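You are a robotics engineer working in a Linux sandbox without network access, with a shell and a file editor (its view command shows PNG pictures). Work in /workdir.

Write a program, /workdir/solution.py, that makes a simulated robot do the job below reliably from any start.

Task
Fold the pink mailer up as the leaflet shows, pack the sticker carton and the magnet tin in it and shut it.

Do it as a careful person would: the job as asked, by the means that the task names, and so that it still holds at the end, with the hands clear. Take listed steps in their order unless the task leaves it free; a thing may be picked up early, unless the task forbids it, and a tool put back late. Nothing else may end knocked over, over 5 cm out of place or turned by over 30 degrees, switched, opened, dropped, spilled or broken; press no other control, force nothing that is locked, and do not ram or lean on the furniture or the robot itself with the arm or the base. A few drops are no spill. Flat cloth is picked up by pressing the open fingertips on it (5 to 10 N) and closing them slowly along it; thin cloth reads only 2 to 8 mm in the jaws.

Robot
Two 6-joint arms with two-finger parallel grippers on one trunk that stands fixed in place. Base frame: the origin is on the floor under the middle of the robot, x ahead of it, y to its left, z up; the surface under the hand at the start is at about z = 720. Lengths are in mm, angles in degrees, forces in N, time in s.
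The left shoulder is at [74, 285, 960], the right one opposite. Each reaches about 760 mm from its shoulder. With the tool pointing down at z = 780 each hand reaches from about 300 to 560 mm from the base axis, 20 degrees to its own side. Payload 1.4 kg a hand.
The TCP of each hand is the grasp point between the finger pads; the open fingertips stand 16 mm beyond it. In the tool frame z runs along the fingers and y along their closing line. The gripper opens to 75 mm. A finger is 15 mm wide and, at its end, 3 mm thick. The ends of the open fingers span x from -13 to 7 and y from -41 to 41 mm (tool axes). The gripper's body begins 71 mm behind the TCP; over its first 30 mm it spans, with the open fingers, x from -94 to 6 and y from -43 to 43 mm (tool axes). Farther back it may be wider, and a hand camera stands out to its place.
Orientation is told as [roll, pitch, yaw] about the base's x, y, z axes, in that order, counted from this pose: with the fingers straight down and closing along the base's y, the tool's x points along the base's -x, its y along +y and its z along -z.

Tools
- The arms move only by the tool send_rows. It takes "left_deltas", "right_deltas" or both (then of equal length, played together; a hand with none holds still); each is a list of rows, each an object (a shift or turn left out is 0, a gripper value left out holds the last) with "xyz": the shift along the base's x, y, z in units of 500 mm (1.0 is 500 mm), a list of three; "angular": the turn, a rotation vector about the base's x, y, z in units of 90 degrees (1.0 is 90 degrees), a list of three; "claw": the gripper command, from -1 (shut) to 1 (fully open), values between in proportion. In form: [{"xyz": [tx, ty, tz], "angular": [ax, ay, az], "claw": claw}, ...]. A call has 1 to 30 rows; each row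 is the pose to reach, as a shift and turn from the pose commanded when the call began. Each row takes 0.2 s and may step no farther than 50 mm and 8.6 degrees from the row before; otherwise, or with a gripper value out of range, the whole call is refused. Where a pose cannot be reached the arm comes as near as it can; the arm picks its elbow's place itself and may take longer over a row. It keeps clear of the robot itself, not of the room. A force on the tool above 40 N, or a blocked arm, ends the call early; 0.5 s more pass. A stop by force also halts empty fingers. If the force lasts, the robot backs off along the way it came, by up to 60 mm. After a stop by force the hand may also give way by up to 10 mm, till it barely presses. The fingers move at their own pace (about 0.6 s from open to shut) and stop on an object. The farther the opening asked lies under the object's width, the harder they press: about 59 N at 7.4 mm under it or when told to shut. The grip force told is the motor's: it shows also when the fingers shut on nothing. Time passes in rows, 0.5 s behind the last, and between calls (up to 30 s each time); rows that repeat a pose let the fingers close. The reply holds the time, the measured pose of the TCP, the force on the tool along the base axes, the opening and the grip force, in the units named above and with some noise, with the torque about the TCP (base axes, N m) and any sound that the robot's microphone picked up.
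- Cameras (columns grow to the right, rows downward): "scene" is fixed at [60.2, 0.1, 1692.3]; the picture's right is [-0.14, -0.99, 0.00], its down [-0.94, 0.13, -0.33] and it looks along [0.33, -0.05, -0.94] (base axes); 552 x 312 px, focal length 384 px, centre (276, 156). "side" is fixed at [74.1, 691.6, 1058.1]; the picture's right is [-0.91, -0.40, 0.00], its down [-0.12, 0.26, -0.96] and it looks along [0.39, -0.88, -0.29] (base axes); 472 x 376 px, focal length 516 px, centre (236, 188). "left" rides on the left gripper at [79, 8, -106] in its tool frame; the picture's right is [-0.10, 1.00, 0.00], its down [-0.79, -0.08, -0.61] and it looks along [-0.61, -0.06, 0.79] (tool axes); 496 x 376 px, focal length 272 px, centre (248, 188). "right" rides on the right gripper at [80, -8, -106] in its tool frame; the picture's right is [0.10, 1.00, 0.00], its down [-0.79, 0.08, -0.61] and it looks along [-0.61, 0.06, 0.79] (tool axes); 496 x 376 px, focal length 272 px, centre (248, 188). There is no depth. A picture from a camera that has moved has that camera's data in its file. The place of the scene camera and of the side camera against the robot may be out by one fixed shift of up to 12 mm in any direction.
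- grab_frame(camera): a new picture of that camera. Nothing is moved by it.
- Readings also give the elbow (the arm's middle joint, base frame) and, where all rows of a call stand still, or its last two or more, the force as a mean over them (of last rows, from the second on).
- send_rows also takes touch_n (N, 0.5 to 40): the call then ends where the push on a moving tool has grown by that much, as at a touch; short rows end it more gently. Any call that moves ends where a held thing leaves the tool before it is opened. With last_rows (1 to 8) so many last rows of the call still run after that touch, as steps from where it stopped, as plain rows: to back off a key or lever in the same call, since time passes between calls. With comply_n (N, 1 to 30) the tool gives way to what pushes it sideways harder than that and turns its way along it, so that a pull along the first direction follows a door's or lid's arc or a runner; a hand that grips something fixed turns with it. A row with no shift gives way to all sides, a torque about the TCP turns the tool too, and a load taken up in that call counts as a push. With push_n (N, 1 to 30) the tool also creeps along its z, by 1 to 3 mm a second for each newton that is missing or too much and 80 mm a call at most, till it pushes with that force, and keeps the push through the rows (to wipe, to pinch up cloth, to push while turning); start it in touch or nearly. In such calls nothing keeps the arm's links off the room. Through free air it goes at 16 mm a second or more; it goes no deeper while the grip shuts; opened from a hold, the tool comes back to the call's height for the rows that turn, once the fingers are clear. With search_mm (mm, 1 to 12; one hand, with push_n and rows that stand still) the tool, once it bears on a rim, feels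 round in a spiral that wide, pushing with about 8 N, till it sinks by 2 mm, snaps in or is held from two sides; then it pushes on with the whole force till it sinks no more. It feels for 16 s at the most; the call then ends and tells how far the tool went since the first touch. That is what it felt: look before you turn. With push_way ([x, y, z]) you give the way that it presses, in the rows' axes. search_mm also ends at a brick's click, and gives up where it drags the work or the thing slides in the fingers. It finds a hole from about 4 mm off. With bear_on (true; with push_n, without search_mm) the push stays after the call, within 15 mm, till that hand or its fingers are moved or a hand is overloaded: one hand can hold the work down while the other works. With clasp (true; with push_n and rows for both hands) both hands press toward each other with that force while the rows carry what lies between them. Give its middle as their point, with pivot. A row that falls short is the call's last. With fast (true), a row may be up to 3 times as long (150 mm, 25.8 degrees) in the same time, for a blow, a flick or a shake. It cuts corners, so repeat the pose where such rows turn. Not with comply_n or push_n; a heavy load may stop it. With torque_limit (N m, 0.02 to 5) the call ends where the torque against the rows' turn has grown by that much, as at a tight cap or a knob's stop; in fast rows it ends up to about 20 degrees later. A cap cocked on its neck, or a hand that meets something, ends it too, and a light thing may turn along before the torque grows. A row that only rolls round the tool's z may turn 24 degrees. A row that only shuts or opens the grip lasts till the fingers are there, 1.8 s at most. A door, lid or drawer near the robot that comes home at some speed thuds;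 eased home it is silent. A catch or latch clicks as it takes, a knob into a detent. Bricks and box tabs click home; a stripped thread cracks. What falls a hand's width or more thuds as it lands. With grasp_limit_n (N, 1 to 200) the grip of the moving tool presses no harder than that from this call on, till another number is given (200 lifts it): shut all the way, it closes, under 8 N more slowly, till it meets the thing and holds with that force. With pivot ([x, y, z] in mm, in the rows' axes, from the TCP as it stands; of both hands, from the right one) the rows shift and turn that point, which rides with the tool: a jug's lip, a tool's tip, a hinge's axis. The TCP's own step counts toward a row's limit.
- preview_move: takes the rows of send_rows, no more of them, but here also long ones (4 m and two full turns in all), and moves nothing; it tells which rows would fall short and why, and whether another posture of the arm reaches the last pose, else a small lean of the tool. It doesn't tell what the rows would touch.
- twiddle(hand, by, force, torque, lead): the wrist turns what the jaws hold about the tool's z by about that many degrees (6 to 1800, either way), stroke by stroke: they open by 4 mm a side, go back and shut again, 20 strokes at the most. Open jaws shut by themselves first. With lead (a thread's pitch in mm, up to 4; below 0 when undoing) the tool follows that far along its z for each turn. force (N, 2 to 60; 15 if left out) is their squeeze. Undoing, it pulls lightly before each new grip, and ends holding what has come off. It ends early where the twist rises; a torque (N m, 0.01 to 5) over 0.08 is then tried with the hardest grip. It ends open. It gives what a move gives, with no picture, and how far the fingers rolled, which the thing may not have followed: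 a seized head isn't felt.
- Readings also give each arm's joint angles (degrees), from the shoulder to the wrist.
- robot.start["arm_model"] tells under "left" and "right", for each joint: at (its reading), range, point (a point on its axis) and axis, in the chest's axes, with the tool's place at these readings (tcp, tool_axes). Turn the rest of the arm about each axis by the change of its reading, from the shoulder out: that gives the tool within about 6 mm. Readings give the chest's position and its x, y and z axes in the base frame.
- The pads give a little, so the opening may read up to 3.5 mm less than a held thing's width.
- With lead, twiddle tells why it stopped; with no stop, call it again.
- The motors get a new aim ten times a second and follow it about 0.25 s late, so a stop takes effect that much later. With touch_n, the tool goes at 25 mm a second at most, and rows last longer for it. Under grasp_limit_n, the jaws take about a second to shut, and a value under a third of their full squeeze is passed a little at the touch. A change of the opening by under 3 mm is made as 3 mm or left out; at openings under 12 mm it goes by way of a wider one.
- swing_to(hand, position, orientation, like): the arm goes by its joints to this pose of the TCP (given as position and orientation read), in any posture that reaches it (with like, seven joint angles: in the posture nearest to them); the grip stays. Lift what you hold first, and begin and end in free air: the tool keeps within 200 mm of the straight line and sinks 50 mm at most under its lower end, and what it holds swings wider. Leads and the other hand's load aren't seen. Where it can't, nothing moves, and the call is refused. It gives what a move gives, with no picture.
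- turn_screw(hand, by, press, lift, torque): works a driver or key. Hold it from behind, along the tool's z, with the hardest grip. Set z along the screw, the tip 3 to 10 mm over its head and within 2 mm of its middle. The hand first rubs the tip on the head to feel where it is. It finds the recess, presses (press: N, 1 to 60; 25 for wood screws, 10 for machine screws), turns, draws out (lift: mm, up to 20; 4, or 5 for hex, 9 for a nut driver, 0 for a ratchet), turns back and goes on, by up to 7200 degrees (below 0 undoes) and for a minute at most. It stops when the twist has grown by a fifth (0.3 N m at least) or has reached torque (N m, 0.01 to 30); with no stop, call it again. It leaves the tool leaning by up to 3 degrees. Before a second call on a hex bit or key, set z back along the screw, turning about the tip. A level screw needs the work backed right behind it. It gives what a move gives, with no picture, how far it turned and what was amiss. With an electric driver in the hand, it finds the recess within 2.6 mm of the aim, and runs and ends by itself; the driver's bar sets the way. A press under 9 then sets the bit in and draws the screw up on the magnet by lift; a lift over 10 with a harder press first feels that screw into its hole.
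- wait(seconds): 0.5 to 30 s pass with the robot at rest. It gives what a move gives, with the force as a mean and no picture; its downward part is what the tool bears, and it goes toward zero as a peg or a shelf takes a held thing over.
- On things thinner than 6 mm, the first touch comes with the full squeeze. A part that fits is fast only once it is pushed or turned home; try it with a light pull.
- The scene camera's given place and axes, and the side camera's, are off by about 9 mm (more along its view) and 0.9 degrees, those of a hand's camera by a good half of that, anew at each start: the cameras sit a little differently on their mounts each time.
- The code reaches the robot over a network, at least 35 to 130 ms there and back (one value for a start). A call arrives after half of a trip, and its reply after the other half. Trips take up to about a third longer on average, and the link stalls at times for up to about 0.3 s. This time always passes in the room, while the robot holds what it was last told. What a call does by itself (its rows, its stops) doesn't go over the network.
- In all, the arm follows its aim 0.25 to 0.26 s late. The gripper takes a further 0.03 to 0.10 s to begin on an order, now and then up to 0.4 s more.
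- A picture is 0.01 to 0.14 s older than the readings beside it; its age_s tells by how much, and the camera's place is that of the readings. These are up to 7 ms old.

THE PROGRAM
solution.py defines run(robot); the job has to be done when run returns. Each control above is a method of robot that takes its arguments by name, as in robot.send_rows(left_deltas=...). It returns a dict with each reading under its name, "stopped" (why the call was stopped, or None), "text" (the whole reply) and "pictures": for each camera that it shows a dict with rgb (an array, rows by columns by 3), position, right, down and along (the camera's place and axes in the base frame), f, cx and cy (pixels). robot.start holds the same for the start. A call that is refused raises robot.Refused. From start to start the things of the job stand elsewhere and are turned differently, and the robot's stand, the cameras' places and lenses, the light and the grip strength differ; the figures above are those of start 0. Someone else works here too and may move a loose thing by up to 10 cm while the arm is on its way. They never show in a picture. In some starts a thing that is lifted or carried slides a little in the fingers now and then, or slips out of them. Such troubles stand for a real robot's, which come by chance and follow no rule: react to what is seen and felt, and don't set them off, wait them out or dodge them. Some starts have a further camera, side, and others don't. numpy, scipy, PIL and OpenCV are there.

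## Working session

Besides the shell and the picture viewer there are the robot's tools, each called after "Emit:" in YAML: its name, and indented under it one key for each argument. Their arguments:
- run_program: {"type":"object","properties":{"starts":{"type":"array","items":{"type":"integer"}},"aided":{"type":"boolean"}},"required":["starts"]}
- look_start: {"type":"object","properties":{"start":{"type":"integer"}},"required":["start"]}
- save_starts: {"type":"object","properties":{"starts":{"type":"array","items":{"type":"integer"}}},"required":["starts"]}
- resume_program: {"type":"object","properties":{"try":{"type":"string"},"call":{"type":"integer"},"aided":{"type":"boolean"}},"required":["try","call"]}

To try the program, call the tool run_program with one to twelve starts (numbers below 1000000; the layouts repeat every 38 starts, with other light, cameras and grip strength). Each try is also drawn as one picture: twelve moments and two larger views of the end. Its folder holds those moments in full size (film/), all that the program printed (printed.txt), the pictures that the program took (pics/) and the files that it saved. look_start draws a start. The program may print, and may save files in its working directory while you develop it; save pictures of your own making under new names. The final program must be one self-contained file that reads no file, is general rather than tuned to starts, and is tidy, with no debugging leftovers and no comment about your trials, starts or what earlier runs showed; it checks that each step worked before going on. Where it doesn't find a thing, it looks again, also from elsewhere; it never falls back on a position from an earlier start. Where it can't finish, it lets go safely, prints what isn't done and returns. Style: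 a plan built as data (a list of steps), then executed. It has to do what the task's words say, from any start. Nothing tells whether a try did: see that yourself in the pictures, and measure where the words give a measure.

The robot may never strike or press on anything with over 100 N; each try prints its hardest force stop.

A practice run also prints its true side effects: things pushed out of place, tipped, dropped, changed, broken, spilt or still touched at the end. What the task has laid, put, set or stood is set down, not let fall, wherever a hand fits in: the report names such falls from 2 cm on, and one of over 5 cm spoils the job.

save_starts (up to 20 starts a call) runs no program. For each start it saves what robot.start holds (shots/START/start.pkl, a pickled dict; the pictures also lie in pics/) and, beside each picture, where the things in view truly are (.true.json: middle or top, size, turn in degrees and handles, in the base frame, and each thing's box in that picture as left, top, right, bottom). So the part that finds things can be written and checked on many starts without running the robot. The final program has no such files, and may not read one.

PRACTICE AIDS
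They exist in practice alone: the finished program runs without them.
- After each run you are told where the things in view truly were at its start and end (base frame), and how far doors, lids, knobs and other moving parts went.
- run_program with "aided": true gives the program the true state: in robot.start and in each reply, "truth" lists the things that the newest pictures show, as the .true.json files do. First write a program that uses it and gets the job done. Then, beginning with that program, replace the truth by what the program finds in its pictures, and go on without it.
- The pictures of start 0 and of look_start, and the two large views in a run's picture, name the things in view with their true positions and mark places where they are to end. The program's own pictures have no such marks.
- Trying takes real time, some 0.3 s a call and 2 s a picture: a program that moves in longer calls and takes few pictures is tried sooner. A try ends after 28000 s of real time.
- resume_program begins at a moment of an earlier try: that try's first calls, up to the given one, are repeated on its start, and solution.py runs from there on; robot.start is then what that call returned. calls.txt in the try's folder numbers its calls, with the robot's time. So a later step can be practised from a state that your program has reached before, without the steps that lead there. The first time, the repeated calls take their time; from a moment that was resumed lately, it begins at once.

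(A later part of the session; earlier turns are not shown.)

Emit:
run_program:
  starts: [24,25,26,29,30,32,34,35,37,2,12,21]
  aided: true

```text
start 24: the program ran to its end; ended at 1246 s after 862 calls; force stops 0; side effects: none; picture: runs/075_start24/film.png
truly, at the start (base frame, mm): pink mailer middle [320.0, -9.0, 721.0], turned -87.0 degrees; sticker carton middle [391.0, 304.0, 728.0], turned 54.0 degrees; pink mailer inside top [324.0, -9.0, 723.0], turned -87.0 degrees; magnet tin middle [417.0, -287.0, 728.0], turned 41.0 degrees; pink mailer left outer wall middle [314.0, 114.0, 721.0], turned to -0.0 degrees (shut 90.0, open 0.0); pink mailer left wall top middle [312.0, 147.0, 721.0], turned to 0.0 degrees (shut 90.0, open 0.0); pink mailer left inner wall middle [310.0, 179.0, 721.0], turned to 0.0 degrees (shut 90.0, open 0.0); pink mailer left back ear middle [399.0, 110.0, 721.0], turned to 0.0 degrees (shut 90.0, open 0.0); pink mailer left front ear middle [230.0, 101.0, 721.0], turned to -0.0 degrees (shut 90.0, open 0.0); pink mailer back wall middle [406.0, -5.0, 721.0], turned to -0.0 degrees (shut 90.0, open 0.0); pink mailer front wall middle [235.0, -14.0, 721.0], turned to 0.0 degrees (shut 90.0, open 0.0); pink mailer left lid wing middle [486.0, 103.0, 721.0], turned to 0.0 degrees (shut 90.0, open 0.0); pink mailer lid middle [490.0, 0.0, 721.0], turned to -0.0 degrees (shut 90.0, open 0.0); pink mailer right outer wall middle [327.0, -132.0, 721.0], turned to -0.0 degrees (shut 90.0, open 0.0); pink mailer right back ear middle [411.0, -119.0, 721.0], turned to 0.0 degrees (shut 90.0, open 0.0); pink mailer right front ear middle [242.0, -128.0, 721.0], turned to -0.0 degrees (shut 90.0, open 0.0)
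truly, at the end (base frame, mm): pink mailer middle [413.0, -7.0, 721.0], turned -115.0 degrees; sticker carton middle [427.0, 7.0, 731.0], turned -24.0 degrees; pink mailer inside top [417.0, -9.0, 723.0], turned -115.0 degrees; magnet tin middle [401.0, -40.0, 731.0], turned 107.0 degrees; pink mailer right wall top middle [375.0, -89.0, 781.0], turned to 89.8 degrees (shut 90.0, open 0.0); pink mailer right outer wall middle [374.0, -92.0, 751.0], turned to 89.5 degrees (shut 90.0, open 0.0); pink mailer right back ear middle [403.0, -102.0, 749.0], turned to 89.5 degrees (shut 90.0, open 0.0); pink mailer right inner wall middle [377.0, -85.0, 752.0], turned to 89.5 degrees (shut 90.0, open 0.0); pink mailer right lid wing middle [379.0, -81.0, 756.0], turned to 90.3 degrees (shut 90.0, open 0.0); pink mailer right front ear middle [346.0, -75.0, 750.0], turned to 89.5 degrees (shut 90.0, open 0.0); pink mailer left front ear middle [422.0, 88.0, 750.0], turned to 89.5 degrees (shut 90.0, open 0.0); pink mailer left wall top middle [451.0, 75.0, 780.0], turned to 93.7 degrees (shut 90.0, open 0.0); pink mailer left outer wall middle [453.0, 78.0, 751.0], turned to 89.6 degrees (shut 90.0, open 0.0); pink mailer left inner wall middle [450.0, 71.0, 751.0], turned to 85.6 degrees (shut 90.0, open 0.0); pink mailer left lid wing middle [448.0, 66.0, 757.0], turned to 93.5 degrees (shut 90.0, open 0.0); pink mailer left back ear middle [480.0, 62.0, 749.0], turned to 89.5 degrees (shut 90.0, open 0.0)
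truly, parts that move: pink mailer left outer wall turns from 90 (shut) to 0 (open) degrees: -0 at the start, -0 to 90.4 on the way, 89.6 at the end; pink mailer left wall top turns from 90 (shut) to 0 (open) degrees: 0 at the start, 0 to 99.2 on the way, 93.7 at the end; pink mailer left inner wall turns from 90 (shut) to 0 (open) degrees: 0 at the start, 0 to 108.6 on the way, 85.6 at the end; pink mailer left back ear turns from 90 (shut) to 0 (open) degrees: 0 at the start, -78.6 to 160.9 on the way, 89.5 at the end; pink mailer left front ear turns from 90 (shut) to 0 (open) degrees: -0 at the start, -78.9 to 165.3 on the way, 89.5 at the end; pink mailer back wall turns from 90 (shut) to 0 (open) degrees: -0 at the start, -0 to 161.3 on the way, 91.2 at the end; pink mailer front wall turns from 90 (shut) to 0 (open) degrees: 0 at the start, 0 to 161.4 on the way, 89.2 at the end; pink mailer left lid wing turns from 90 (shut) to 0 (open) degrees: 0 at the start, -0.6 to 172 on the way, 93.5 at the end
0@1 find the blank and the leaflet: ok x2 Trying to find the blank and the leaflet: the blank was moved
12@708 pack the carton: ok x2 Trying to pack the carton: the carton has been moved
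end 14 (413,-11,-116) err(-0,-4,-1) front=89 back=91 lid=91 tuck=84[88] lo=90 lt=90 li=90[86] lfe=90 lbe=90 lw=95 ro=90 rt=90 ri=90 rfe=90 rbe=90 rw=89 real 1600s

start 25: the program ran to its end; ended at 1114 s after 727 calls; force stops 0; side effects: none; picture: runs/075_start25/film.png
truly, at the start (base frame, mm): pink mailer middle [426.0, -136.0, 721.0], turned -125.0 degrees; sticker carton middle [526.0, 240.0, 728.0], turned 123.0 degrees; pink mailer inside top [430.0, -138.0, 723.0], turned -125.0 degrees; magnet tin middle [519.0, -422.0, 728.0], turned 86.0 degrees; pink mailer right inner wall middle [318.0, -290.0, 721.0], turned to 0.0 degrees (shut 90.0, open 0.0); pink mailer right wall top middle [336.0, -263.0, 721.0], turned to 0.0 degrees (shut 90.0, open 0.0); pink mailer right outer wall middle [355.0, -237.0, 721.0], turned to -0.0 degrees (shut 90.0, open 0.0); pink mailer right back ear middle [429.0, -279.0, 721.0], turned to 0.0 degrees (shut 90.0, open 0.0); pink mailer right front ear middle [291.0, -181.0, 721.0], turned to -0.0 degrees (shut 90.0, open 0.0); pink mailer right lid wing middle [506.0, -320.0, 721.0], turned to 0.0 degrees (shut 90.0, open 0.0)
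truly, at the end (base frame, mm): pink mailer middle [411.0, -10.0, 721.0], turned -115.0 degrees; sticker carton middle [430.0, 6.0, 731.0], turned 155.0 degrees; pink mailer inside top [414.0, -11.0, 723.0], turned -115.0 degrees; magnet tin middle [397.0, -43.0, 731.0], turned 150.0 degrees; pink mailer right wall top middle [373.0, -92.0, 781.0], turned to 89.0 degrees (shut 90.0, open 0.0); pink mailer right outer wall middle [372.0, -95.0, 751.0], turned to 89.5 degrees (shut 90.0, open 0.0); pink mailer right back ear middle [401.0, -105.0, 749.0], turned to 89.5 degrees (shut 90.0, open 0.0); pink mailer right inner wall middle [375.0, -88.0, 752.0], turned to 90.3 degrees (shut 90.0, open 0.0); pink mailer right lid wing middle [377.0, -84.0, 757.0], turned to 91.9 degrees (shut 90.0, open 0.0); pink mailer right front ear middle [344.0, -78.0, 750.0], turned to 89.5 degrees (shut 90.0, open 0.0); pink mailer left front ear middle [419.0, 86.0, 750.0], turned to 89.5 degrees (shut 90.0, open 0.0); pink mailer left wall top middle [448.0, 72.0, 780.0], turned to 93.5 degrees (shut 90.0, open 0.0); pink mailer left outer wall middle [450.0, 75.0, 751.0], turned to 89.5 degrees (shut 90.0, open 0.0); pink mailer left inner wall middle [447.0, 69.0, 751.0], turned to 85.8 degrees (shut 90.0, open 0.0); pink mailer left lid wing middle [445.0, 64.0, 757.0], turned to 91.1 degrees (shut 90.0, open 0.0); pink mailer left back ear middle [477.0, 59.0, 749.0], turned to 89.5 degrees (shut 90.0, open 0.0)
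truly, parts that move: pink mailer right inner wall turns from 90 (shut) to 0 (open) degrees: 0 at the start, 0 to 110.5 on the way, 90.3 at the end; pink mailer right wall top turns from 90 (shut) to 0 (open) degrees: 0 at the start, 0 to 99.3 on the way, 89 at the end; pink mailer right outer wall turns from 90 (shut) to 0 (open) degrees: -0 at the start, -0 to 90.4 on the way, 89.5 at the end; pink mailer right back ear turns from 90 (shut) to 0 (open) degrees: 0 at the start, -78.9 to 169.8 on the way, 89.5 at the end; pink mailer right front ear turns from 90 (shut) to 0 (open) degrees: -0 at the start, -75.5 to 168.6 on the way, 89.5 at the end; pink mailer right lid wing turns from 90 (shut) to 0 (open) degrees: 0 at the start, -0.7 to 169.7 on the way, 91.9 at the end; pink mailer back wall turns from 90 (shut) to 0 (open) degrees: -0 at the start, -0 to 161.7 on the way, 91 at the end; pink mailer front wall turns from 90 (shut) to 0 (open) degrees: 0 at the start, 0 to 160.4 on the way, 89.3 at the end
end 14 (410,-10,-115) err(-1,-0,-0) front=89 back=91 lid=89 tuck=84[88] lo=90 lt=90 li=90[86] lfe=90 lbe=90 lw=94 ro=90 rt=90 ri=90 rfe=90 rbe=90 rw=92 real 1443s

start 26: the program ran to its end; ended at 1240 s after 854 calls; force stops 0; side effects: none; picture: runs/075_start26/film.png
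truly, at the start (base frame, mm): pink mailer middle [468.0, 32.0, 721.0], turned -127.0 degrees; sticker carton middle [469.0, 354.0, 728.0], turned -59.0 degrees; pink mailer inside top [471.0, 30.0, 723.0], turned -127.0 degrees; magnet tin middle [516.0, -319.0, 728.0], turned 177.0 degrees; pink mailer front wall middle [400.0, 84.0, 721.0], turned to 0.0 degrees (shut 90.0, open 0.0); pink mailer left front ear middle [470.0, 175.0, 721.0], turned to -0.0 degrees (shut 90.0, open 0.0); pink mailer right inner wall middle [354.0, -118.0, 721.0], turned to 0.0 degrees (shut 90.0, open 0.0); pink mailer right front ear middle [331.0, -8.0, 721.0], turned to -0.0 degrees (shut 90.0, open 0.0); pink mailer right wall top middle [374.0, -92.0, 721.0], turned to 0.0 degrees (shut 90.0, open 0.0); pink mailer left outer wall middle [542.0, 131.0, 721.0], turned to -0.0 degrees (shut 90.0, open 0.0); pink mailer right outer wall middle [394.0, -66.0, 721.0], turned to -0.0 degrees (shut 90.0, open 0.0); pink mailer left wall top middle [562.0, 157.0, 721.0], turned to 0.0 degrees (shut 90.0, open 0.0); pink mailer left inner wall middle [581.0, 183.0, 721.0], turned to 0.0 degrees (shut 90.0, open 0.0); pink mailer right back ear middle [466.0, -110.0, 721.0], turned to 0.0 degrees (shut 90.0, open 0.0); pink mailer back wall middle [537.0, -20.0, 721.0], turned to -0.0 degrees (shut 90.0, open 0.0); pink mailer left back ear middle [605.0, 73.0, 721.0], turned to 0.0 degrees (shut 90.0, open 0.0)
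truly, at the end (base frame, mm): pink mailer middle [408.0, -6.0, 721.0], turned -115.0 degrees; sticker carton middle [429.0, 6.0, 731.0], turned -26.0 degrees; pink mailer inside top [412.0, -8.0, 723.0], turned -115.0 degrees; magnet tin middle [398.0, -39.0, 731.0], turned -120.0 degrees; pink mailer right wall top middle [370.0, -88.0, 781.0], turned to 88.2 degrees (shut 90.0, open 0.0); pink mailer right outer wall middle [368.0, -91.0, 751.0], turned to 89.5 degrees (shut 90.0, open 0.0); pink mailer right back ear middle [398.0, -101.0, 749.0], turned to 89.5 degrees (shut 90.0, open 0.0); pink mailer right inner wall middle [371.0, -84.0, 752.0], turned to 91.1 degrees (shut 90.0, open 0.0); pink mailer right lid wing middle [374.0, -80.0, 757.0], turned to 93.0 degrees (shut 90.0, open 0.0); pink mailer right front ear middle [341.0, -74.0, 750.0], turned to 89.5 degrees (shut 90.0, open 0.0); pink mailer left front ear middle [418.0, 89.0, 750.0], turned to 89.5 degrees (shut 90.0, open 0.0); pink mailer left wall top middle [447.0, 75.0, 780.0], turned to 92.9 degrees (shut 90.0, open 0.0); pink mailer left outer wall middle [449.0, 78.0, 751.0], turned to 89.5 degrees (shut 90.0, open 0.0); pink mailer left inner wall middle [446.0, 72.0, 751.0], turned to 86.4 degrees (shut 90.0, open 0.0); pink mailer left lid wing middle [444.0, 67.0, 757.0], turned to 92.0 degrees (shut 90.0, open 0.0); pink mailer left back ear middle [475.0, 62.0, 749.0], turned to 89.5 degrees (shut 90.0, open 0.0)
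truly, parts that move: pink mailer front wall turns from 90 (shut) to 0 (open) degrees: 0 at the start, 0 to 160.5 on the way, 89.4 at the end; pink mailer left front ear turns from 90 (shut) to 0 (open) degrees: -0 at the start, -75.9 to 172 on the way, 89.5 at the end; pink mailer right inner wall turns from 90 (shut) to 0 (open) degrees: 0 at the start, 0 to 109.4 on the way, 91.1 at the end; pink mailer right front ear turns from 90 (shut) to 0 (open) degrees: -0 at the start, -75.9 to 171.6 on the way, 89.5 at the end; pink mailer right wall top turns from 90 (shut) to 0 (open) degrees: 0 at the start, 0 to 98.6 on the way, 88.2 at the end; pink mailer left outer wall turns from 90 (shut) to 0 (open) degrees: -0 at the start, -0 to 90.4 on the way, 89.5 at the end; pink mailer right outer wall turns from 90 (shut) to 0 (open) degrees: -0 at the start, -0 to 90.4 on the way, 89.5 at the end; pink mailer left wall top turns from 90 (shut) to 0 (open) degrees: 0 at the start, 0 to 98.6 on the way, 92.9 at the end
3@75 raise the front wall: ok x2 Trying to raise the front wall: the blank does not follow the fingers
end 14 (409,-10,-115) err(1,-4,-0) front=89 back=91 lid=83[91] tuck=90 lo=90 lt=90 li=90 lfe=90 lbe=90 lw=93 ro=90 rt=90 ri=90 rfe=90 rbe=90 rw=92 real 1611s

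start 29: the program ran to its end; ended at 1257 s after 878 calls; force stops 1, the hardest at 40 N; side effects: none; picture: runs/075_start29/film.png
truly, at the start (base frame, mm): pink mailer middle [437.0, -25.0, 721.0], turned -75.0 degrees; sticker carton middle [501.0, 291.0, 728.0], turned -112.0 degrees; pink mailer inside top [440.0, -24.0, 723.0], turned -75.0 degrees; magnet tin middle [549.0, -296.0, 728.0], turned -90.0 degrees; pink mailer left inner wall middle [389.0, 157.0, 721.0], turned to 0.0 degrees (shut 90.0, open 0.0); pink mailer right front ear middle [383.0, -157.0, 721.0], turned to -0.0 degrees (shut 90.0, open 0.0); pink mailer right inner wall middle [484.0, -207.0, 721.0], turned to 0.0 degrees (shut 90.0, open 0.0); pink mailer left wall top middle [398.0, 126.0, 721.0], turned to 0.0 degrees (shut 90.0, open 0.0); pink mailer right wall top middle [476.0, -176.0, 721.0], turned to 0.0 degrees (shut 90.0, open 0.0)
truly, at the end (base frame, mm): pink mailer middle [406.0, -11.0, 721.0], turned -115.0 degrees; sticker carton middle [428.0, 1.0, 731.0], turned 155.0 degrees; pink mailer inside top [410.0, -13.0, 723.0], turned -115.0 degrees; magnet tin middle [397.0, -43.0, 731.0], turned -26.0 degrees; pink mailer right wall top middle [368.0, -93.0, 780.0], turned to 92.4 degrees (shut 90.0, open 0.0); pink mailer right outer wall middle [366.0, -96.0, 751.0], turned to 89.5 degrees (shut 90.0, open 0.0); pink mailer right back ear middle [396.0, -106.0, 749.0], turned to 89.5 degrees (shut 90.0, open 0.0); pink mailer right inner wall middle [369.0, -90.0, 751.0], turned to 86.9 degrees (shut 90.0, open 0.0); pink mailer right lid wing middle [372.0, -86.0, 756.0], turned to 90.3 degrees (shut 90.0, open 0.0); pink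 mailer right front ear middle [339.0, -79.0, 750.0], turned to 89.5 degrees (shut 90.0, open 0.0); pink mailer left front ear middle [415.0, 84.0, 750.0], turned to 89.5 degrees (shut 90.0, open 0.0); pink mailer left wall top middle [444.0, 70.0, 780.0], turned to 93.6 degrees (shut 90.0, open 0.0); pink mailer left outer wall middle [446.0, 73.0, 751.0], turned to 89.5 degrees (shut 90.0, open 0.0); pink mailer left inner wall middle [443.0, 67.0, 751.0], turned to 85.7 degrees (shut 90.0, open 0.0); pink mailer left lid wing middle [441.0, 62.0, 757.0], turned to 90.6 degrees (shut 90.0, open 0.0); pink mailer lid middle [406.0, -12.0, 778.0], turned to 91.4 degrees (shut 90.0, open 0.0)
truly, parts that move: pink mailer left inner wall turns from 90 (shut) to 0 (open) degrees: 0 at the start, 0 to 107.7 on the way, 85.7 at the end; pink mailer right front ear turns from 90 (shut) to 0 (open) degrees: -0 at the start, -77.8 to 170.9 on the way, 89.5 at the end; pink mailer right inner wall turns from 90 (shut) to 0 (open) degrees: 0 at the start, 0 to 111 on the way, 86.9 at the end; pink mailer left wall top turns from 90 (shut) to 0 (open) degrees: 0 at the start, 0 to 98.5 on the way, 93.6 at the end; pink mailer right wall top turns from 90 (shut) to 0 (open) degrees: 0 at the start, 0 to 99.1 on the way, 92.4 at the end; pink mailer left outer wall turns from 90 (shut) to 0 (open) degrees: -0 at the start, -0 to 90.4 on the way, 89.5 at the end; pink mailer left front ear turns from 90 (shut) to 0 (open) degrees: -0 at the start, -77.8 to 172 on the way, 89.5 at the end; pink mailer left back ear turns from 90 (shut) to 0 (open) degrees: 0 at the start, -73.1 to 157.2 on the way, 89.5 at the end
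7@318 fold and lock the right side: ok x2 Trying to fold and lock the right side: the right side's two walls are not between the fingers
9@552 fold the left wing: ok x2 
end 14 (405,-14,-116) err(-1,-3,-1) front=89 back=91 lid=98[91] tuck=80[88] lo=90 lt=90 li=90[86] lfe=90 lbe=90 lw=91 ro=90 rt=90 ri=90 rfe=90 rbe=90 rw=90 real 1750s

start 30: the program ran to its end; ended at 1067 s after 763 calls; force stops 0; side effects: none; picture: runs/075_start30/film.png
truly, at the start (base frame, mm): pink mailer middle [308.0, -44.0, 721.0], turned -108.0 degrees; sticker carton middle [359.0, 353.0, 728.0], turned 152.0 degrees; pink mailer inside top [312.0, -45.0, 723.0], turned -108.0 degrees; magnet tin middle [350.0, -331.0, 728.0], turned -78.0 degrees; pink mailer right back ear middle [352.0, -180.0, 721.0], turned to 0.0 degrees (shut 90.0, open 0.0); pink mailer right lid wing middle [438.0, -196.0, 721.0], turned to 0.0 degrees (shut 90.0, open 0.0); pink mailer back wall middle [390.0, -71.0, 721.0], turned to -0.0 degrees (shut 90.0, open 0.0); pink mailer right outer wall middle [269.0, -161.0, 721.0], turned to -0.0 degrees (shut 90.0, open 0.0); pink mailer right wall top middle [259.0, -192.0, 721.0], turned to 0.0 degrees (shut 90.0, open 0.0); pink mailer lid middle [470.0, -98.0, 721.0], turned to -0.0 degrees (shut 90.0, open 0.0); pink mailer right inner wall middle [249.0, -222.0, 721.0], turned to 0.0 degrees (shut 90.0, open 0.0); pink mailer left front ear middle [264.0, 92.0, 721.0], turned to -0.0 degrees (shut 90.0, open 0.0); pink mailer left outer wall middle [347.0, 73.0, 721.0], turned to -0.0 degrees (shut 90.0, open 0.0); pink mailer right front ear middle [191.0, -126.0, 721.0], turned to -0.0 degrees (shut 90.0, open 0.0);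 pink mailer front wall middle [227.0, -17.0, 721.0], turned to 0.0 degrees (shut 90.0, open 0.0); pink mailer left wall top middle [357.0, 104.0, 721.0], turned to 0.0 degrees (shut 90.0, open 0.0)
truly, at the end (base frame, mm): pink mailer middle [410.0, -12.0, 721.0], turned -115.0 degrees; sticker carton middle [427.0, 3.0, 731.0], turned 155.0 degrees; pink mailer inside top [414.0, -13.0, 723.0], turned -115.0 degrees; magnet tin middle [398.0, -44.0, 731.0], turned -13.0 degrees; pink mailer right wall top middle [372.0, -93.0, 781.0], turned to 88.4 degrees (shut 90.0, open 0.0); pink mailer right outer wall middle [371.0, -96.0, 751.0], turned to 89.5 degrees (shut 90.0, open 0.0); pink mailer right back ear middle [400.0, -106.0, 749.0], turned to 89.5 degrees (shut 90.0, open 0.0); pink mailer right inner wall middle [374.0, -90.0, 752.0], turned to 90.9 degrees (shut 90.0, open 0.0); pink mailer right lid wing middle [376.0, -85.0, 757.0], turned to 92.2 degrees (shut 90.0, open 0.0); pink mailer left front ear middle [419.0, 84.0, 750.0], turned to 89.5 degrees (shut 90.0, open 0.0); pink mailer left wall top middle [448.0, 70.0, 780.0], turned to 93.6 degrees (shut 90.0, open 0.0); pink mailer left outer wall middle [449.0, 73.0, 751.0], turned to 89.5 degrees (shut 90.0, open 0.0); pink mailer left inner wall middle [446.0, 67.0, 751.0], turned to 85.7 degrees (shut 90.0, open 0.0); pink mailer left lid wing middle [445.0, 62.0, 757.0], turned to 92.3 degrees (shut 90.0, open 0.0); pink mailer left back ear middle [476.0, 57.0, 749.0], turned to 89.5 degrees (shut 90.0, open 0.0); pink mailer front wall middle [359.0, 12.0, 751.0], turned to 89.5 degrees (shut 90.0, open 0.0)
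truly, parts that move: pink mailer right back ear turns from 90 (shut) to 0 (open) degrees: 0 at the start, -77.7 to 165.1 on the way, 89.5 at the end; pink mailer right lid wing turns from 90 (shut) to 0 (open) degrees: 0 at the start, 0 to 170.4 on the way, 92.2 at the end; pink mailer back wall turns from 90 (shut) to 0 (open) degrees: -0 at the start, -0 to 161 on the way, 90.9 at the end; pink mailer right outer wall turns from 90 (shut) to 0 (open) degrees: -0 at the start, -0 to 90.4 on the way, 89.5 at the end; pink mailer right wall top turns from 90 (shut) to 0 (open) degrees: 0 at the start, 0 to 98.4 on the way, 88.4 at the end; pink mailer lid turns from 90 (shut) to 0 (open) degrees: -0 at the start, -72.8 to 91.5 on the way, 91.5 at the end; pink mailer right inner wall turns from 90 (shut) to 0 (open) degrees: 0 at the start, 0 to 109.7 on the way, 90.9 at the end; pink mailer left front ear turns from 90 (shut) to 0 (open) degrees: -0 at the start, -78.9 to 169.1 on the way, 89.5 at the end
end 14 (409,-11,-115) err(-1,1,-0) front=89 back=90 lid=84[92] tuck=83[88] lo=90 lt=90 li=90[86] lfe=90 lbe=90 lw=92 ro=90 rt=90 ri=90 rfe=90 rbe=90 rw=92 real 1457s

start 32: the program ran to its end; ended at 1052 s after 752 calls; force stops 0; side effects: none; picture: runs/075_start32/film.png
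truly, at the start (base frame, mm): pink mailer middle [367.0, -36.0, 721.0], turned -74.0 degrees; sticker carton middle [418.0, 322.0, 728.0], turned 175.0 degrees; pink mailer inside top [371.0, -35.0, 723.0], turned -74.0 degrees; magnet tin middle [410.0, -317.0, 728.0], turned 84.0 degrees; pink mailer right front ear middle [318.0, -170.0, 721.0], turned to -0.0 degrees (shut 90.0, open 0.0); pink mailer left inner wall middle [316.0, 144.0, 721.0], turned to 0.0 degrees (shut 90.0, open 0.0); pink mailer right outer wall middle [401.0, -155.0, 721.0], turned to -0.0 degrees (shut 90.0, open 0.0); pink mailer left wall top middle [325.0, 113.0, 721.0], turned to 0.0 degrees (shut 90.0, open 0.0); pink mailer right wall top middle [410.0, -186.0, 721.0], turned to 0.0 degrees (shut 90.0, open 0.0); pink mailer left outer wall middle [334.0, 82.0, 721.0], turned to -0.0 degrees (shut 90.0, open 0.0); pink mailer left back ear middle [417.0, 97.0, 721.0], turned to 0.0 degrees (shut 90.0, open 0.0); pink mailer right inner wall middle [419.0, -217.0, 721.0], turned to 0.0 degrees (shut 90.0, open 0.0); pink mailer front wall middle [285.0, -60.0, 721.0], turned to 0.0 degrees (shut 90.0, open 0.0); pink mailer right back ear middle [481.0, -124.0, 721.0], turned to 0.0 degrees (shut 90.0, open 0.0); pink mailer left front ear middle [254.0, 51.0, 721.0], turned to -0.0 degrees (shut 90.0, open 0.0); pink mailer left lid wing middle [504.0, 110.0, 721.0], turned to 0.0 degrees (shut 90.0, open 0.0)
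truly, at the end (base frame, mm): pink mailer middle [406.0, -14.0, 721.0], turned -116.0 degrees; sticker carton middle [424.0, 0.0, 731.0], turned 154.0 degrees; pink mailer inside top [410.0, -16.0, 723.0], turned -116.0 degrees; magnet tin middle [398.0, -49.0, 731.0], turned 147.0 degrees; pink mailer right wall top middle [367.0, -96.0, 781.0], turned to 89.0 degrees (shut 90.0, open 0.0); pink mailer right outer wall middle [365.0, -99.0, 751.0], turned to 89.5 degrees (shut 90.0, open 0.0); pink mailer right back ear middle [395.0, -109.0, 749.0], turned to 89.5 degrees (shut 90.0, open 0.0); pink mailer right inner wall middle [368.0, -92.0, 752.0], turned to 90.3 degrees (shut 90.0, open 0.0); pink mailer right lid wing middle [371.0, -89.0, 756.0], turned to 89.7 degrees (shut 90.0, open 0.0); pink mailer right front ear middle [338.0, -82.0, 750.0], turned to 89.5 degrees (shut 90.0, open 0.0); pink mailer left front ear middle [417.0, 81.0, 750.0], turned to 89.5 degrees (shut 90.0, open 0.0); pink mailer left wall top middle [445.0, 67.0, 780.0], turned to 92.9 degrees (shut 90.0, open 0.0); pink mailer left outer wall middle [447.0, 70.0, 751.0], turned to 89.5 degrees (shut 90.0, open 0.0); pink mailer left inner wall middle [444.0, 63.0, 751.0], turned to 86.4 degrees (shut 90.0, open 0.0); pink mailer left lid wing middle [442.0, 59.0, 757.0], turned to 90.6 degrees (shut 90.0, open 0.0); pink mailer left back ear middle [473.0, 53.0, 749.0], turned to 89.5 degrees (shut 90.0, open 0.0)
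truly, parts that move: pink mailer right front ear turns from 90 (shut) to 0 (open) degrees: -0 at the start, -78.9 to 172 on the way, 89.5 at the end; pink mailer left inner wall turns from 90 (shut) to 0 (open) degrees: 0 at the start, 0 to 106.9 on the way, 86.4 at the end; pink mailer right outer wall turns from 90 (shut) to 0 (open) degrees: -0 at the start, -0 to 90.4 on the way, 89.5 at the end; pink mailer left wall top turns from 90 (shut) to 0 (open) degrees: 0 at the start, 0 to 99.3 on the way, 92.9 at the end; pink mailer right wall top turns from 90 (shut) to 0 (open) degrees: 0 at the start, 0 to 91.4 on the way, 89 at the end; pink mailer left outer wall turns from 90 (shut) to 0 (open) degrees: -0 at the start, -0.2 to 90.4 on the way, 89.5 at the end; pink mailer left back ear turns from 90 (shut) to 0 (open) degrees: 0 at the start, -78.9 to 158.7 on the way, 89.5 at the end; pink mailer right inner wall turns from 90 (shut) to 0 (open) degrees: 0 at the start, 0 to 110.6 on the way, 90.3 at the end
14@676 shut the lid: ok x2 Trying to shut the lid: the left hand cannot reach
end 14 (407,-11,-116) err(1,3,-0) front=89 back=89 lid=85[92] tuck=83[88] lo=90 lt=90 li=90 lfe=90 lbe=90 lw=83[91] ro=90 rt=90 ri=90 rfe=90 rbe=90 rw=99[90] real 1410s

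start 34: the program ran to its end; ended at 1103 s after 761 calls; force stops 0; side effects: none; picture: runs/075_start34/film.png
truly, at the start (base frame, mm): pink mailer middle [451.0, -116.0, 721.0], turned -106.0 degrees; sticker carton middle [423.0, 190.0, 728.0], turned -172.0 degrees; pink mailer inside top [454.0, -117.0, 723.0], turned -106.0 degrees; magnet tin middle [469.0, -424.0, 728.0], turned 16.0 degrees; pink mailer left front ear middle [402.0, 18.0, 721.0], turned to -0.0 degrees (shut 90.0, open 0.0); pink mailer front wall middle [368.0, -91.0, 721.0], turned to 0.0 degrees (shut 90.0, open 0.0); pink mailer left outer wall middle [485.0, 2.0, 721.0], turned to -0.0 degrees (shut 90.0, open 0.0); pink mailer left wall top middle [495.0, 34.0, 721.0], turned to 0.0 degrees (shut 90.0, open 0.0); pink mailer left inner wall middle [504.0, 65.0, 721.0], turned to 0.0 degrees (shut 90.0, open 0.0); pink mailer right front ear middle [337.0, -202.0, 721.0], turned to -0.0 degrees (shut 90.0, open 0.0); pink mailer left back ear middle [564.0, -30.0, 721.0], turned to 0.0 degrees (shut 90.0, open 0.0); pink mailer right outer wall middle [416.0, -234.0, 721.0], turned to -0.0 degrees (shut 90.0, open 0.0); pink mailer right inner wall middle [397.0, -296.0, 721.0], turned to 0.0 degrees (shut 90.0, open 0.0); pink mailer back wall middle [533.0, -140.0, 721.0], turned to -0.0 degrees (shut 90.0, open 0.0); pink mailer right wall top middle [406.0, -265.0, 721.0], turned to 0.0 degrees (shut 90.0, open 0.0); pink mailer right back ear middle [499.0, -250.0, 721.0], turned to 0.0 degrees (shut 90.0, open 0.0)
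truly, at the end (base frame, mm): pink mailer middle [410.0, -12.0, 721.0], turned -116.0 degrees; sticker carton middle [432.0, 1.0, 731.0], turned 155.0 degrees; pink mailer inside top [413.0, -14.0, 723.0], turned -116.0 degrees; magnet tin middle [398.0, -45.0, 731.0], turned 80.0 degrees; pink mailer right wall top middle [371.0, -93.0, 781.0], turned to 90.1 degrees (shut 90.0, open 0.0); pink mailer right outer wall middle [370.0, -96.0, 751.0], turned to 89.5 degrees (shut 90.0, open 0.0); pink mailer right back ear middle [399.0, -107.0, 749.0], turned to 89.5 degrees (shut 90.0, open 0.0); pink mailer right inner wall middle [373.0, -90.0, 751.0], turned to 89.2 degrees (shut 90.0, open 0.0); pink mailer right lid wing middle [376.0, -85.0, 757.0], turned to 92.4 degrees (shut 90.0, open 0.0); pink mailer left front ear middle [420.0, 83.0, 750.0], turned to 89.5 degrees (shut 90.0, open 0.0); pink mailer left wall top middle [449.0, 70.0, 780.0], turned to 93.9 degrees (shut 90.0, open 0.0); pink mailer left outer wall middle [450.0, 73.0, 751.0], turned to 89.6 degrees (shut 90.0, open 0.0); pink mailer left inner wall middle [447.0, 66.0, 751.0], turned to 85.4 degrees (shut 90.0, open 0.0); pink mailer left lid wing middle [445.0, 61.0, 757.0], turned to 92.7 degrees (shut 90.0, open 0.0); pink mailer left back ear middle [477.0, 56.0, 749.0], turned to 89.5 degrees (shut 90.0, open 0.0); pink mailer front wall middle [359.0, 13.0, 751.0], turned to 89.4 degrees (shut 90.0, open 0.0)
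truly, parts that move: pink mailer left front ear turns from 90 (shut) to 0 (open) degrees: -0 at the start, -77.2 to 169.7 on the way, 89.5 at the end; pink mailer front wall turns from 90 (shut) to 0 (open) degrees: 0 at the start, 0 to 160.9 on the way, 89.4 at the end; pink mailer left outer wall turns from 90 (shut) to 0 (open) degrees: -0 at the start, -0 to 90.4 on the way, 89.6 at the end; pink mailer left wall top turns from 90 (shut) to 0 (open) degrees: 0 at the start, 0 to 99.3 on the way, 93.9 at the end; pink mailer left inner wall turns from 90 (shut) to 0 (open) degrees: 0 at the start, 0 to 99.3 on the way, 85.4 at the end; pink mailer right front ear turns from 90 (shut) to 0 (open) degrees: -0 at the start, -77.2 to 168.6 on the way, 89.5 at the end; pink mailer left back ear turns from 90 (shut) to 0 (open) degrees: 0 at the start, -77.3 to 161.8 on the way, 89.5 at the end; pink mailer right outer wall turns from 90 (shut) to 0 (open) degrees: -0 at the start, -0 to 90.4 on the way, 89.5 at the end
8@390 fold and lock the left side: ok x2 Trying to fold and lock the left side: the left side's two walls are not between the fingers
end 14 (409,-10,-116) err(-1,2,0) front=89 back=90 lid=84[92] tuck=85 lo=90 lt=90 li=90[85] lfe=90 lbe=90 lw=96 ro=90 rt=90 ri=90 rfe=90 rbe=90 rw=92 real 1523s

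start 35: the program ran to its end; ended at 1033 s after 715 calls; force stops 0; side effects: none; picture: runs/075_start35/film.png
truly, at the start (base frame, mm): pink mailer middle [472.0, -175.0, 721.0], turned -5.0 degrees; sticker carton middle [465.0, 243.0, 728.0], turned -172.0 degrees; pink mailer inside top [473.0, -171.0, 723.0], turned -5.0 degrees; magnet tin middle [543.0, -410.0, 728.0], turned 158.0 degrees; pink mailer left front ear middle [351.0, -249.0, 721.0], turned to -0.0 degrees (shut 90.0, open 0.0); pink mailer front wall middle [465.0, -261.0, 721.0], turned to 0.0 degrees (shut 90.0, open 0.0); pink mailer tuck flap middle [495.0, 75.0, 721.0], turned to 0.0 degrees (shut 90.0, open 0.0); pink mailer left inner wall middle [285.0, -159.0, 721.0], turned to -0.0 degrees (shut 90.0, open 0.0); pink mailer left wall top middle [317.0, -161.0, 721.0], turned to -0.0 degrees (shut 90.0, open 0.0)
truly, at the end (base frame, mm): pink mailer middle [410.0, -10.0, 721.0], turned -115.0 degrees; sticker carton middle [431.0, 3.0, 731.0], turned 155.0 degrees; pink mailer inside top [413.0, -12.0, 723.0], turned -115.0 degrees; magnet tin middle [398.0, -45.0, 731.0], turned -137.0 degrees; pink mailer right wall top middle [372.0, -92.0, 781.0], turned to 90.2 degrees (shut 90.0, open 0.0); pink mailer right outer wall middle [370.0, -95.0, 751.0], turned to 89.5 degrees (shut 90.0, open 0.0); pink mailer right back ear middle [400.0, -105.0, 749.0], turned to 89.5 degrees (shut 90.0, open 0.0); pink mailer right inner wall middle [373.0, -89.0, 751.0], turned to 89.1 degrees (shut 90.0, open 0.0); pink mailer right lid wing middle [376.0, -84.0, 757.0], turned to 92.5 degrees (shut 90.0, open 0.0); pink mailer right front ear middle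 [343.0, -79.0, 750.0], turned to 89.5 degrees (shut 90.0, open 0.0); pink mailer left front ear middle [419.0, 85.0, 750.0], turned to 89.5 degrees (shut 90.0, open 0.0); pink mailer left wall top middle [448.0, 71.0, 780.0], turned to 92.9 degrees (shut 90.0, open 0.0); pink mailer left outer wall middle [449.0, 74.0, 751.0], turned to 89.5 degrees (shut 90.0, open 0.0); pink mailer left inner wall middle [446.0, 68.0, 751.0], turned to 86.4 degrees (shut 90.0, open 0.0); pink mailer left lid wing middle [445.0, 63.0, 757.0], turned to 90.9 degrees (shut 90.0, open 0.0); pink mailer left back ear middle [476.0, 58.0, 749.0], turned to 89.5 degrees (shut 90.0, open 0.0)
truly, parts that move: pink mailer left front ear turns from 90 (shut) to 0 (open) degrees: -0 at the start, -78.9 to 169.9 on the way, 89.5 at the end; pink mailer front wall turns from 90 (shut) to 0 (open) degrees: 0 at the start, 0 to 161.5 on the way, 89.5 at the end; pink mailer tuck flap turns from 90 (shut) to 0 (open) degrees: 0 at the start, -0.2 to 126.9 on the way, 88 at the end; pink mailer left inner wall turns from 90 (shut) to 0 (open) degrees: -0 at the start, -0 to 107.7 on the way, 86.4 at the end; pink mailer left wall top turns from 90 (shut) to 0 (open) degrees: -0 at the start, -0 to 94 on the way, 92.9 at the end; pink mailer left lid wing turns from 90 (shut) to 0 (open) degrees: 0 at the start, -0.5 to 171.5 on the way, 90.9 at the end; pink mailer left outer wall turns from 90 (shut) to 0 (open) degrees: -0 at the start, -0 to 90.4 on the way, 89.5 at the end; pink mailer left back ear turns from 90 (shut) to 0 (open) degrees: 0 at the start, -75.5 to 158.2 on the way, 89.5 at the end
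end 14 (408,-10,-116) err(-2,0,-1) front=89 back=91 lid=84[92] tuck=84 lo=90 lt=90 li=90 lfe=90 lbe=90 lw=92 ro=90 rt=90 ri=90 rfe=90 rbe=90 rw=94 real 1409s

start 37: the program ran to its end; ended at 1157 s after 838 calls; force stops 0; side effects: none; picture: runs/075_start37/film.png
truly, at the start (base frame, mm): pink mailer middle [408.0, 34.0, 721.0], turned 128.0 degrees; sticker carton middle [354.0, 339.0, 728.0], turned -113.0 degrees; pink mailer inside top [405.0, 31.0, 723.0], turned 128.0 degrees; magnet tin middle [448.0, -208.0, 728.0], turned -86.0 degrees; pink mailer right front ear middle [405.0, 177.0, 721.0], turned to -0.0 degrees (shut 90.0, open 0.0); pink mailer back wall middle [340.0, -19.0, 721.0], turned to -0.0 degrees (shut 90.0, open 0.0); pink mailer lid middle [273.0, -70.0, 721.0], turned to -0.0 degrees (shut 90.0, open 0.0); pink mailer right outer wall middle [333.0, 131.0, 721.0], turned to -0.0 degrees (shut 90.0, open 0.0); pink mailer right wall top middle [313.0, 157.0, 721.0], turned to 0.0 degrees (shut 90.0, open 0.0); pink mailer right inner wall middle [293.0, 183.0, 721.0], turned to 0.0 degrees (shut 90.0, open 0.0); pink mailer left lid wing middle [336.0, -153.0, 721.0], turned to 0.0 degrees (shut 90.0, open 0.0); pink mailer left back ear middle [412.0, -109.0, 721.0], turned to 0.0 degrees (shut 90.0, open 0.0); pink mailer tuck flap middle [210.0, -120.0, 721.0], turned to -0.0 degrees (shut 90.0, open 0.0); pink mailer right back ear middle [271.0, 73.0, 721.0], turned to 0.0 degrees (shut 90.0, open 0.0); pink mailer front wall middle [476.0, 86.0, 721.0], turned to 0.0 degrees (shut 90.0, open 0.0); pink mailer right lid wing middle [209.0, 11.0, 721.0], turned to 0.0 degrees (shut 90.0, open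 0.0)
truly, at the end (base frame, mm): pink mailer middle [410.0, -11.0, 721.0], turned -116.0 degrees; sticker carton middle [431.0, 2.0, 731.0], turned 158.0 degrees; pink mailer inside top [413.0, -13.0, 723.0], turned -116.0 degrees; magnet tin middle [398.0, -44.0, 731.0], turned -21.0 degrees; pink mailer right wall top middle [371.0, -92.0, 781.0], turned to 88.5 degrees (shut 90.0, open 0.0); pink mailer right outer wall middle [369.0, -95.0, 751.0], turned to 89.5 degrees (shut 90.0, open 0.0); pink mailer right back ear middle [399.0, -106.0, 749.0], turned to 89.5 degrees (shut 90.0, open 0.0); pink mailer right inner wall middle [372.0, -89.0, 752.0], turned to 90.8 degrees (shut 90.0, open 0.0); pink mailer right lid wing middle [375.0, -85.0, 756.0], turned to 90.4 degrees (shut 90.0, open 0.0); pink mailer right front ear middle [342.0, -78.0, 750.0], turned to 89.5 degrees (shut 90.0, open 0.0); pink mailer left front ear middle [420.0, 84.0, 750.0], turned to 89.5 degrees (shut 90.0, open 0.0); pink mailer left wall top middle [449.0, 70.0, 780.0], turned to 93.3 degrees (shut 90.0, open 0.0); pink mailer left outer wall middle [450.0, 73.0, 751.0], turned to 89.5 degrees (shut 90.0, open 0.0); pink mailer left inner wall middle [447.0, 67.0, 751.0], turned to 86.0 degrees (shut 90.0, open 0.0); pink mailer left lid wing middle [446.0, 63.0, 757.0], turned to 90.0 degrees (shut 90.0, open 0.0); pink mailer lid middle [410.0, -11.0, 778.0], turned to 91.3 degrees (shut 90.0, open 0.0)
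truly, parts that move: pink mailer right front ear turns from 90 (shut) to 0 (open) degrees: -0 at the start, -76.9 to 171 on the way, 89.5 at the end; pink mailer back wall turns from 90 (shut) to 0 (open) degrees: -0 at the start, -0 to 161.1 on the way, 91.1 at the end; pink mailer lid turns from 90 (shut) to 0 (open) degrees: -0 at the start, -73 to 91.3 on the way, 91.3 at the end; pink mailer right outer wall turns from 90 (shut) to 0 (open) degrees: -0 at the start, -0 to 90.4 on the way, 89.5 at the end; pink mailer right wall top turns from 90 (shut) to 0 (open) degrees: 0 at the start, 0 to 98.9 on the way, 88.5 at the end; pink mailer right inner wall turns from 90 (shut) to 0 (open) degrees: 0 at the start, 0 to 110.7 on the way, 90.8 at the end; pink mailer left lid wing turns from 90 (shut) to 0 (open) degrees: 0 at the start, -1.3 to 170.7 on the way, 90 at the end; pink mailer left back ear turns from 90 (shut) to 0 (open) degrees: 0 at the start, -78.1 to 158.9 on the way, 89.5 at the end
7@366 fold and lock the right side: ok x2 Trying to fold and lock the right side: the right side's two walls are not between the fingers
end 14 (409,-15,-116) err(-1,-4,0) front=89 back=90 lid=105[91] tuck=89 lo=90 lt=90 li=90 lfe=90 lbe=90 lw=87 ro=90 rt=90 ri=90 rfe=90 rbe=90 rw=90 real 1547s

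start 2: the program ran to its end; ended at 1036 s after 731 calls; force stops 0; side effects: none; picture: runs/075_start2/film.png
truly, at the start (base frame, mm): pink mailer middle [404.0, -142.0, 721.0], turned -93.0 degrees; sticker carton middle [511.0, 222.0, 728.0], turned 3.0 degrees; pink mailer inside top [408.0, -142.0, 723.0], turned -93.0 degrees; magnet tin middle [519.0, -375.0, 728.0], turned -101.0 degrees; pink mailer right inner wall middle [395.0, -329.0, 721.0], turned to 0.0 degrees (shut 90.0, open 0.0); pink mailer right wall top middle [397.0, -297.0, 721.0], turned to 0.0 degrees (shut 90.0, open 0.0); pink mailer right front ear middle [314.0, -253.0, 721.0], turned to -0.0 degrees (shut 90.0, open 0.0); pink mailer right outer wall middle [398.0, -264.0, 721.0], turned to -0.0 degrees (shut 90.0, open 0.0)
truly, at the end (base frame, mm): pink mailer middle [405.0, -3.0, 721.0], turned -91.0 degrees; sticker carton middle [440.0, 387.0, 728.0], turned 2.0 degrees; pink mailer inside top [409.0, -3.0, 723.0], turned -91.0 degrees; magnet tin middle [519.0, -375.0, 728.0], turned -101.0 degrees; pink mailer left wall top middle [407.0, 126.0, 772.0], turned to 35.0 degrees (shut 90.0, open 0.0); pink mailer left inner wall middle [406.0, 100.0, 785.0], turned to 71.6 degrees (shut 90.0, open 0.0); pink mailer right wall top middle [403.0, -94.0, 780.0], turned to 93.7 degrees (shut 90.0, open 0.0); pink mailer right front ear middle [371.0, -93.0, 750.0], turned to 89.5 degrees (shut 90.0, open 0.0); pink mailer left outer wall middle [406.0, 108.0, 745.0], turned to 52.0 degrees (shut 90.0, open 0.0); pink mailer right outer wall middle [403.0, -97.0, 751.0], turned to 89.5 degrees (shut 90.0, open 0.0); pink mailer right lid wing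 middle [496.0, -108.0, 823.0], turned to 0.1 degrees (shut 90.0, open 0.0); pink mailer left front ear middle [374.0, 89.0, 750.0], turned to 86.3 degrees (shut 90.0, open 0.0); pink mailer right inner wall middle [403.0, -90.0, 751.0], turned to 85.6 degrees (shut 90.0, open 0.0); pink mailer left lid wing middle [499.0, 99.0, 822.0], turned to -0.4 degrees (shut 90.0, open 0.0); pink mailer right back ear middle [435.0, -94.0, 750.0], turned to 89.5 degrees (shut 90.0, open 0.0); pink mailer left back ear middle [438.0, 87.0, 750.0], turned to 86.8 degrees (shut 90.0, open 0.0)
truly, parts that move: pink mailer right inner wall turns from 90 (shut) to 0 (open) degrees: 0 at the start, 0 to 103.4 on the way, 85.6 at the end; pink mailer right wall top turns from 90 (shut) to 0 (open) degrees: 0 at the start, 0 to 98.3 on the way, 93.7 at the end; pink mailer right front ear turns from 90 (shut) to 0 (open) degrees: -0 at the start, -77.4 to 172 on the way, 89.5 at the end; pink mailer right outer wall turns from 90 (shut) to 0 (open) degrees: -0 at the start, -0 to 90.4 on the way, 89.5 at the end; pink mailer left inner wall turns from 90 (shut) to 0 (open) degrees: 0 at the start, 0 to 123.6 on the way, 71.6 at the end; pink mailer left wall top turns from 90 (shut) to 0 (open) degrees: 0 at the start, -0.1 to 61.7 on the way, 35 at the end; pink mailer right back ear turns from 90 (shut) to 0 (open) degrees: 0 at the start, -78.9 to 164.1 on the way, 89.5 at the end; pink mailer front wall turns from 90 (shut) to 0 (open) degrees: 0 at the start, 0 to 160.9 on the way, 89.2 at the end
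8@406 fold and lock the left side: FAILED x6 
end 8 (405,-4,-92) err(0,-1,-1) front=89 back=90 lid=-42 tuck=16 lo=52 lt=46[35] li=59[72] lfe=85 lbe=89 ro=90 rt=90 ri=90[86] rfe=90 rbe=90 real 1388s

start 12: the program ran to its end; ended at 1247 s after 824 calls; force stops 1, the hardest at 40 N; side effects: none; picture: runs/075_start12/film.png
truly, at the start (base frame, mm): pink mailer middle [402.0, -155.0, 721.0], turned -159.0 degrees; sticker carton middle [423.0, 110.0, 728.0], turned 94.0 degrees; pink mailer inside top [404.0, -159.0, 723.0], turned -159.0 degrees; magnet tin middle [431.0, -500.0, 728.0], turned 9.0 degrees; pink mailer front wall middle [372.0, -75.0, 721.0], turned to 0.0 degrees (shut 90.0, open 0.0); pink mailer right front ear middle [265.0, -117.0, 721.0], turned to -0.0 degrees (shut 90.0, open 0.0); pink mailer right lid wing middle [366.0, -352.0, 721.0], turned to 0.0 degrees (shut 90.0, open 0.0); pink mailer right back ear middle [325.0, -275.0, 721.0], turned to 0.0 degrees (shut 90.0, open 0.0); pink mailer left front ear middle [480.0, -35.0, 721.0], turned to -0.0 degrees (shut 90.0, open 0.0); pink mailer right outer wall middle [287.0, -199.0, 721.0], turned to -0.0 degrees (shut 90.0, open 0.0); pink mailer right inner wall middle [226.0, -222.0, 721.0], turned to -0.0 degrees (shut 90.0, open 0.0); pink mailer right wall top middle [256.0, -210.0, 721.0], turned to -0.0 degrees (shut 90.0, open 0.0); pink mailer lid middle [463.0, -314.0, 721.0], turned to -0.0 degrees (shut 90.0, open 0.0); pink mailer back wall middle [433.0, -236.0, 721.0], turned to -0.0 degrees (shut 90.0, open 0.0); pink mailer tuck flap middle [491.0, -390.0, 721.0], turned to 0.0 degrees (shut 90.0, open 0.0); pink mailer left outer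 wall middle [517.0, -111.0, 721.0], turned to -0.0 degrees (shut 90.0, open 0.0)
truly, at the end (base frame, mm): pink mailer middle [412.0, -8.0, 721.0], turned -115.0 degrees; sticker carton middle [435.0, 6.0, 731.0], turned 155.0 degrees; pink mailer inside top [416.0, -9.0, 723.0], turned -115.0 degrees; magnet tin middle [397.0, -41.0, 731.0], turned 74.0 degrees; pink mailer right lid wing middle [439.0, -110.0, 839.0], turned to 91.9 degrees (shut 90.0, open 0.0); pink mailer right wall top middle [374.0, -89.0, 780.0], turned to 91.3 degrees (shut 90.0, open 0.0); pink mailer right outer wall middle [372.0, -92.0, 751.0], turned to 89.5 degrees (shut 90.0, open 0.0); pink mailer right back ear middle [402.0, -103.0, 749.0], turned to 89.5 degrees (shut 90.0, open 0.0); pink mailer right inner wall middle [375.0, -86.0, 751.0], turned to 88.0 degrees (shut 90.0, open 0.0); pink mailer right front ear middle [345.0, -76.0, 750.0], turned to 89.5 degrees (shut 90.0, open 0.0); pink mailer left front ear middle [422.0, 87.0, 750.0], turned to 89.5 degrees (shut 90.0, open 0.0); pink mailer left wall top middle [450.0, 74.0, 780.0], turned to 93.9 degrees (shut 90.0, open 0.0); pink mailer tuck flap middle [507.0, -52.0, 896.0], turned to 58.0 degrees (shut 90.0, open 0.0); pink mailer left outer wall middle [452.0, 77.0, 751.0], turned to 89.6 degrees (shut 90.0, open 0.0); pink mailer left inner wall middle [449.0, 71.0, 751.0], turned to 85.4 degrees (shut 90.0, open 0.0); pink mailer lid middle [490.0, -44.0, 826.0], turned to -33.7 degrees (shut 90.0, open 0.0)
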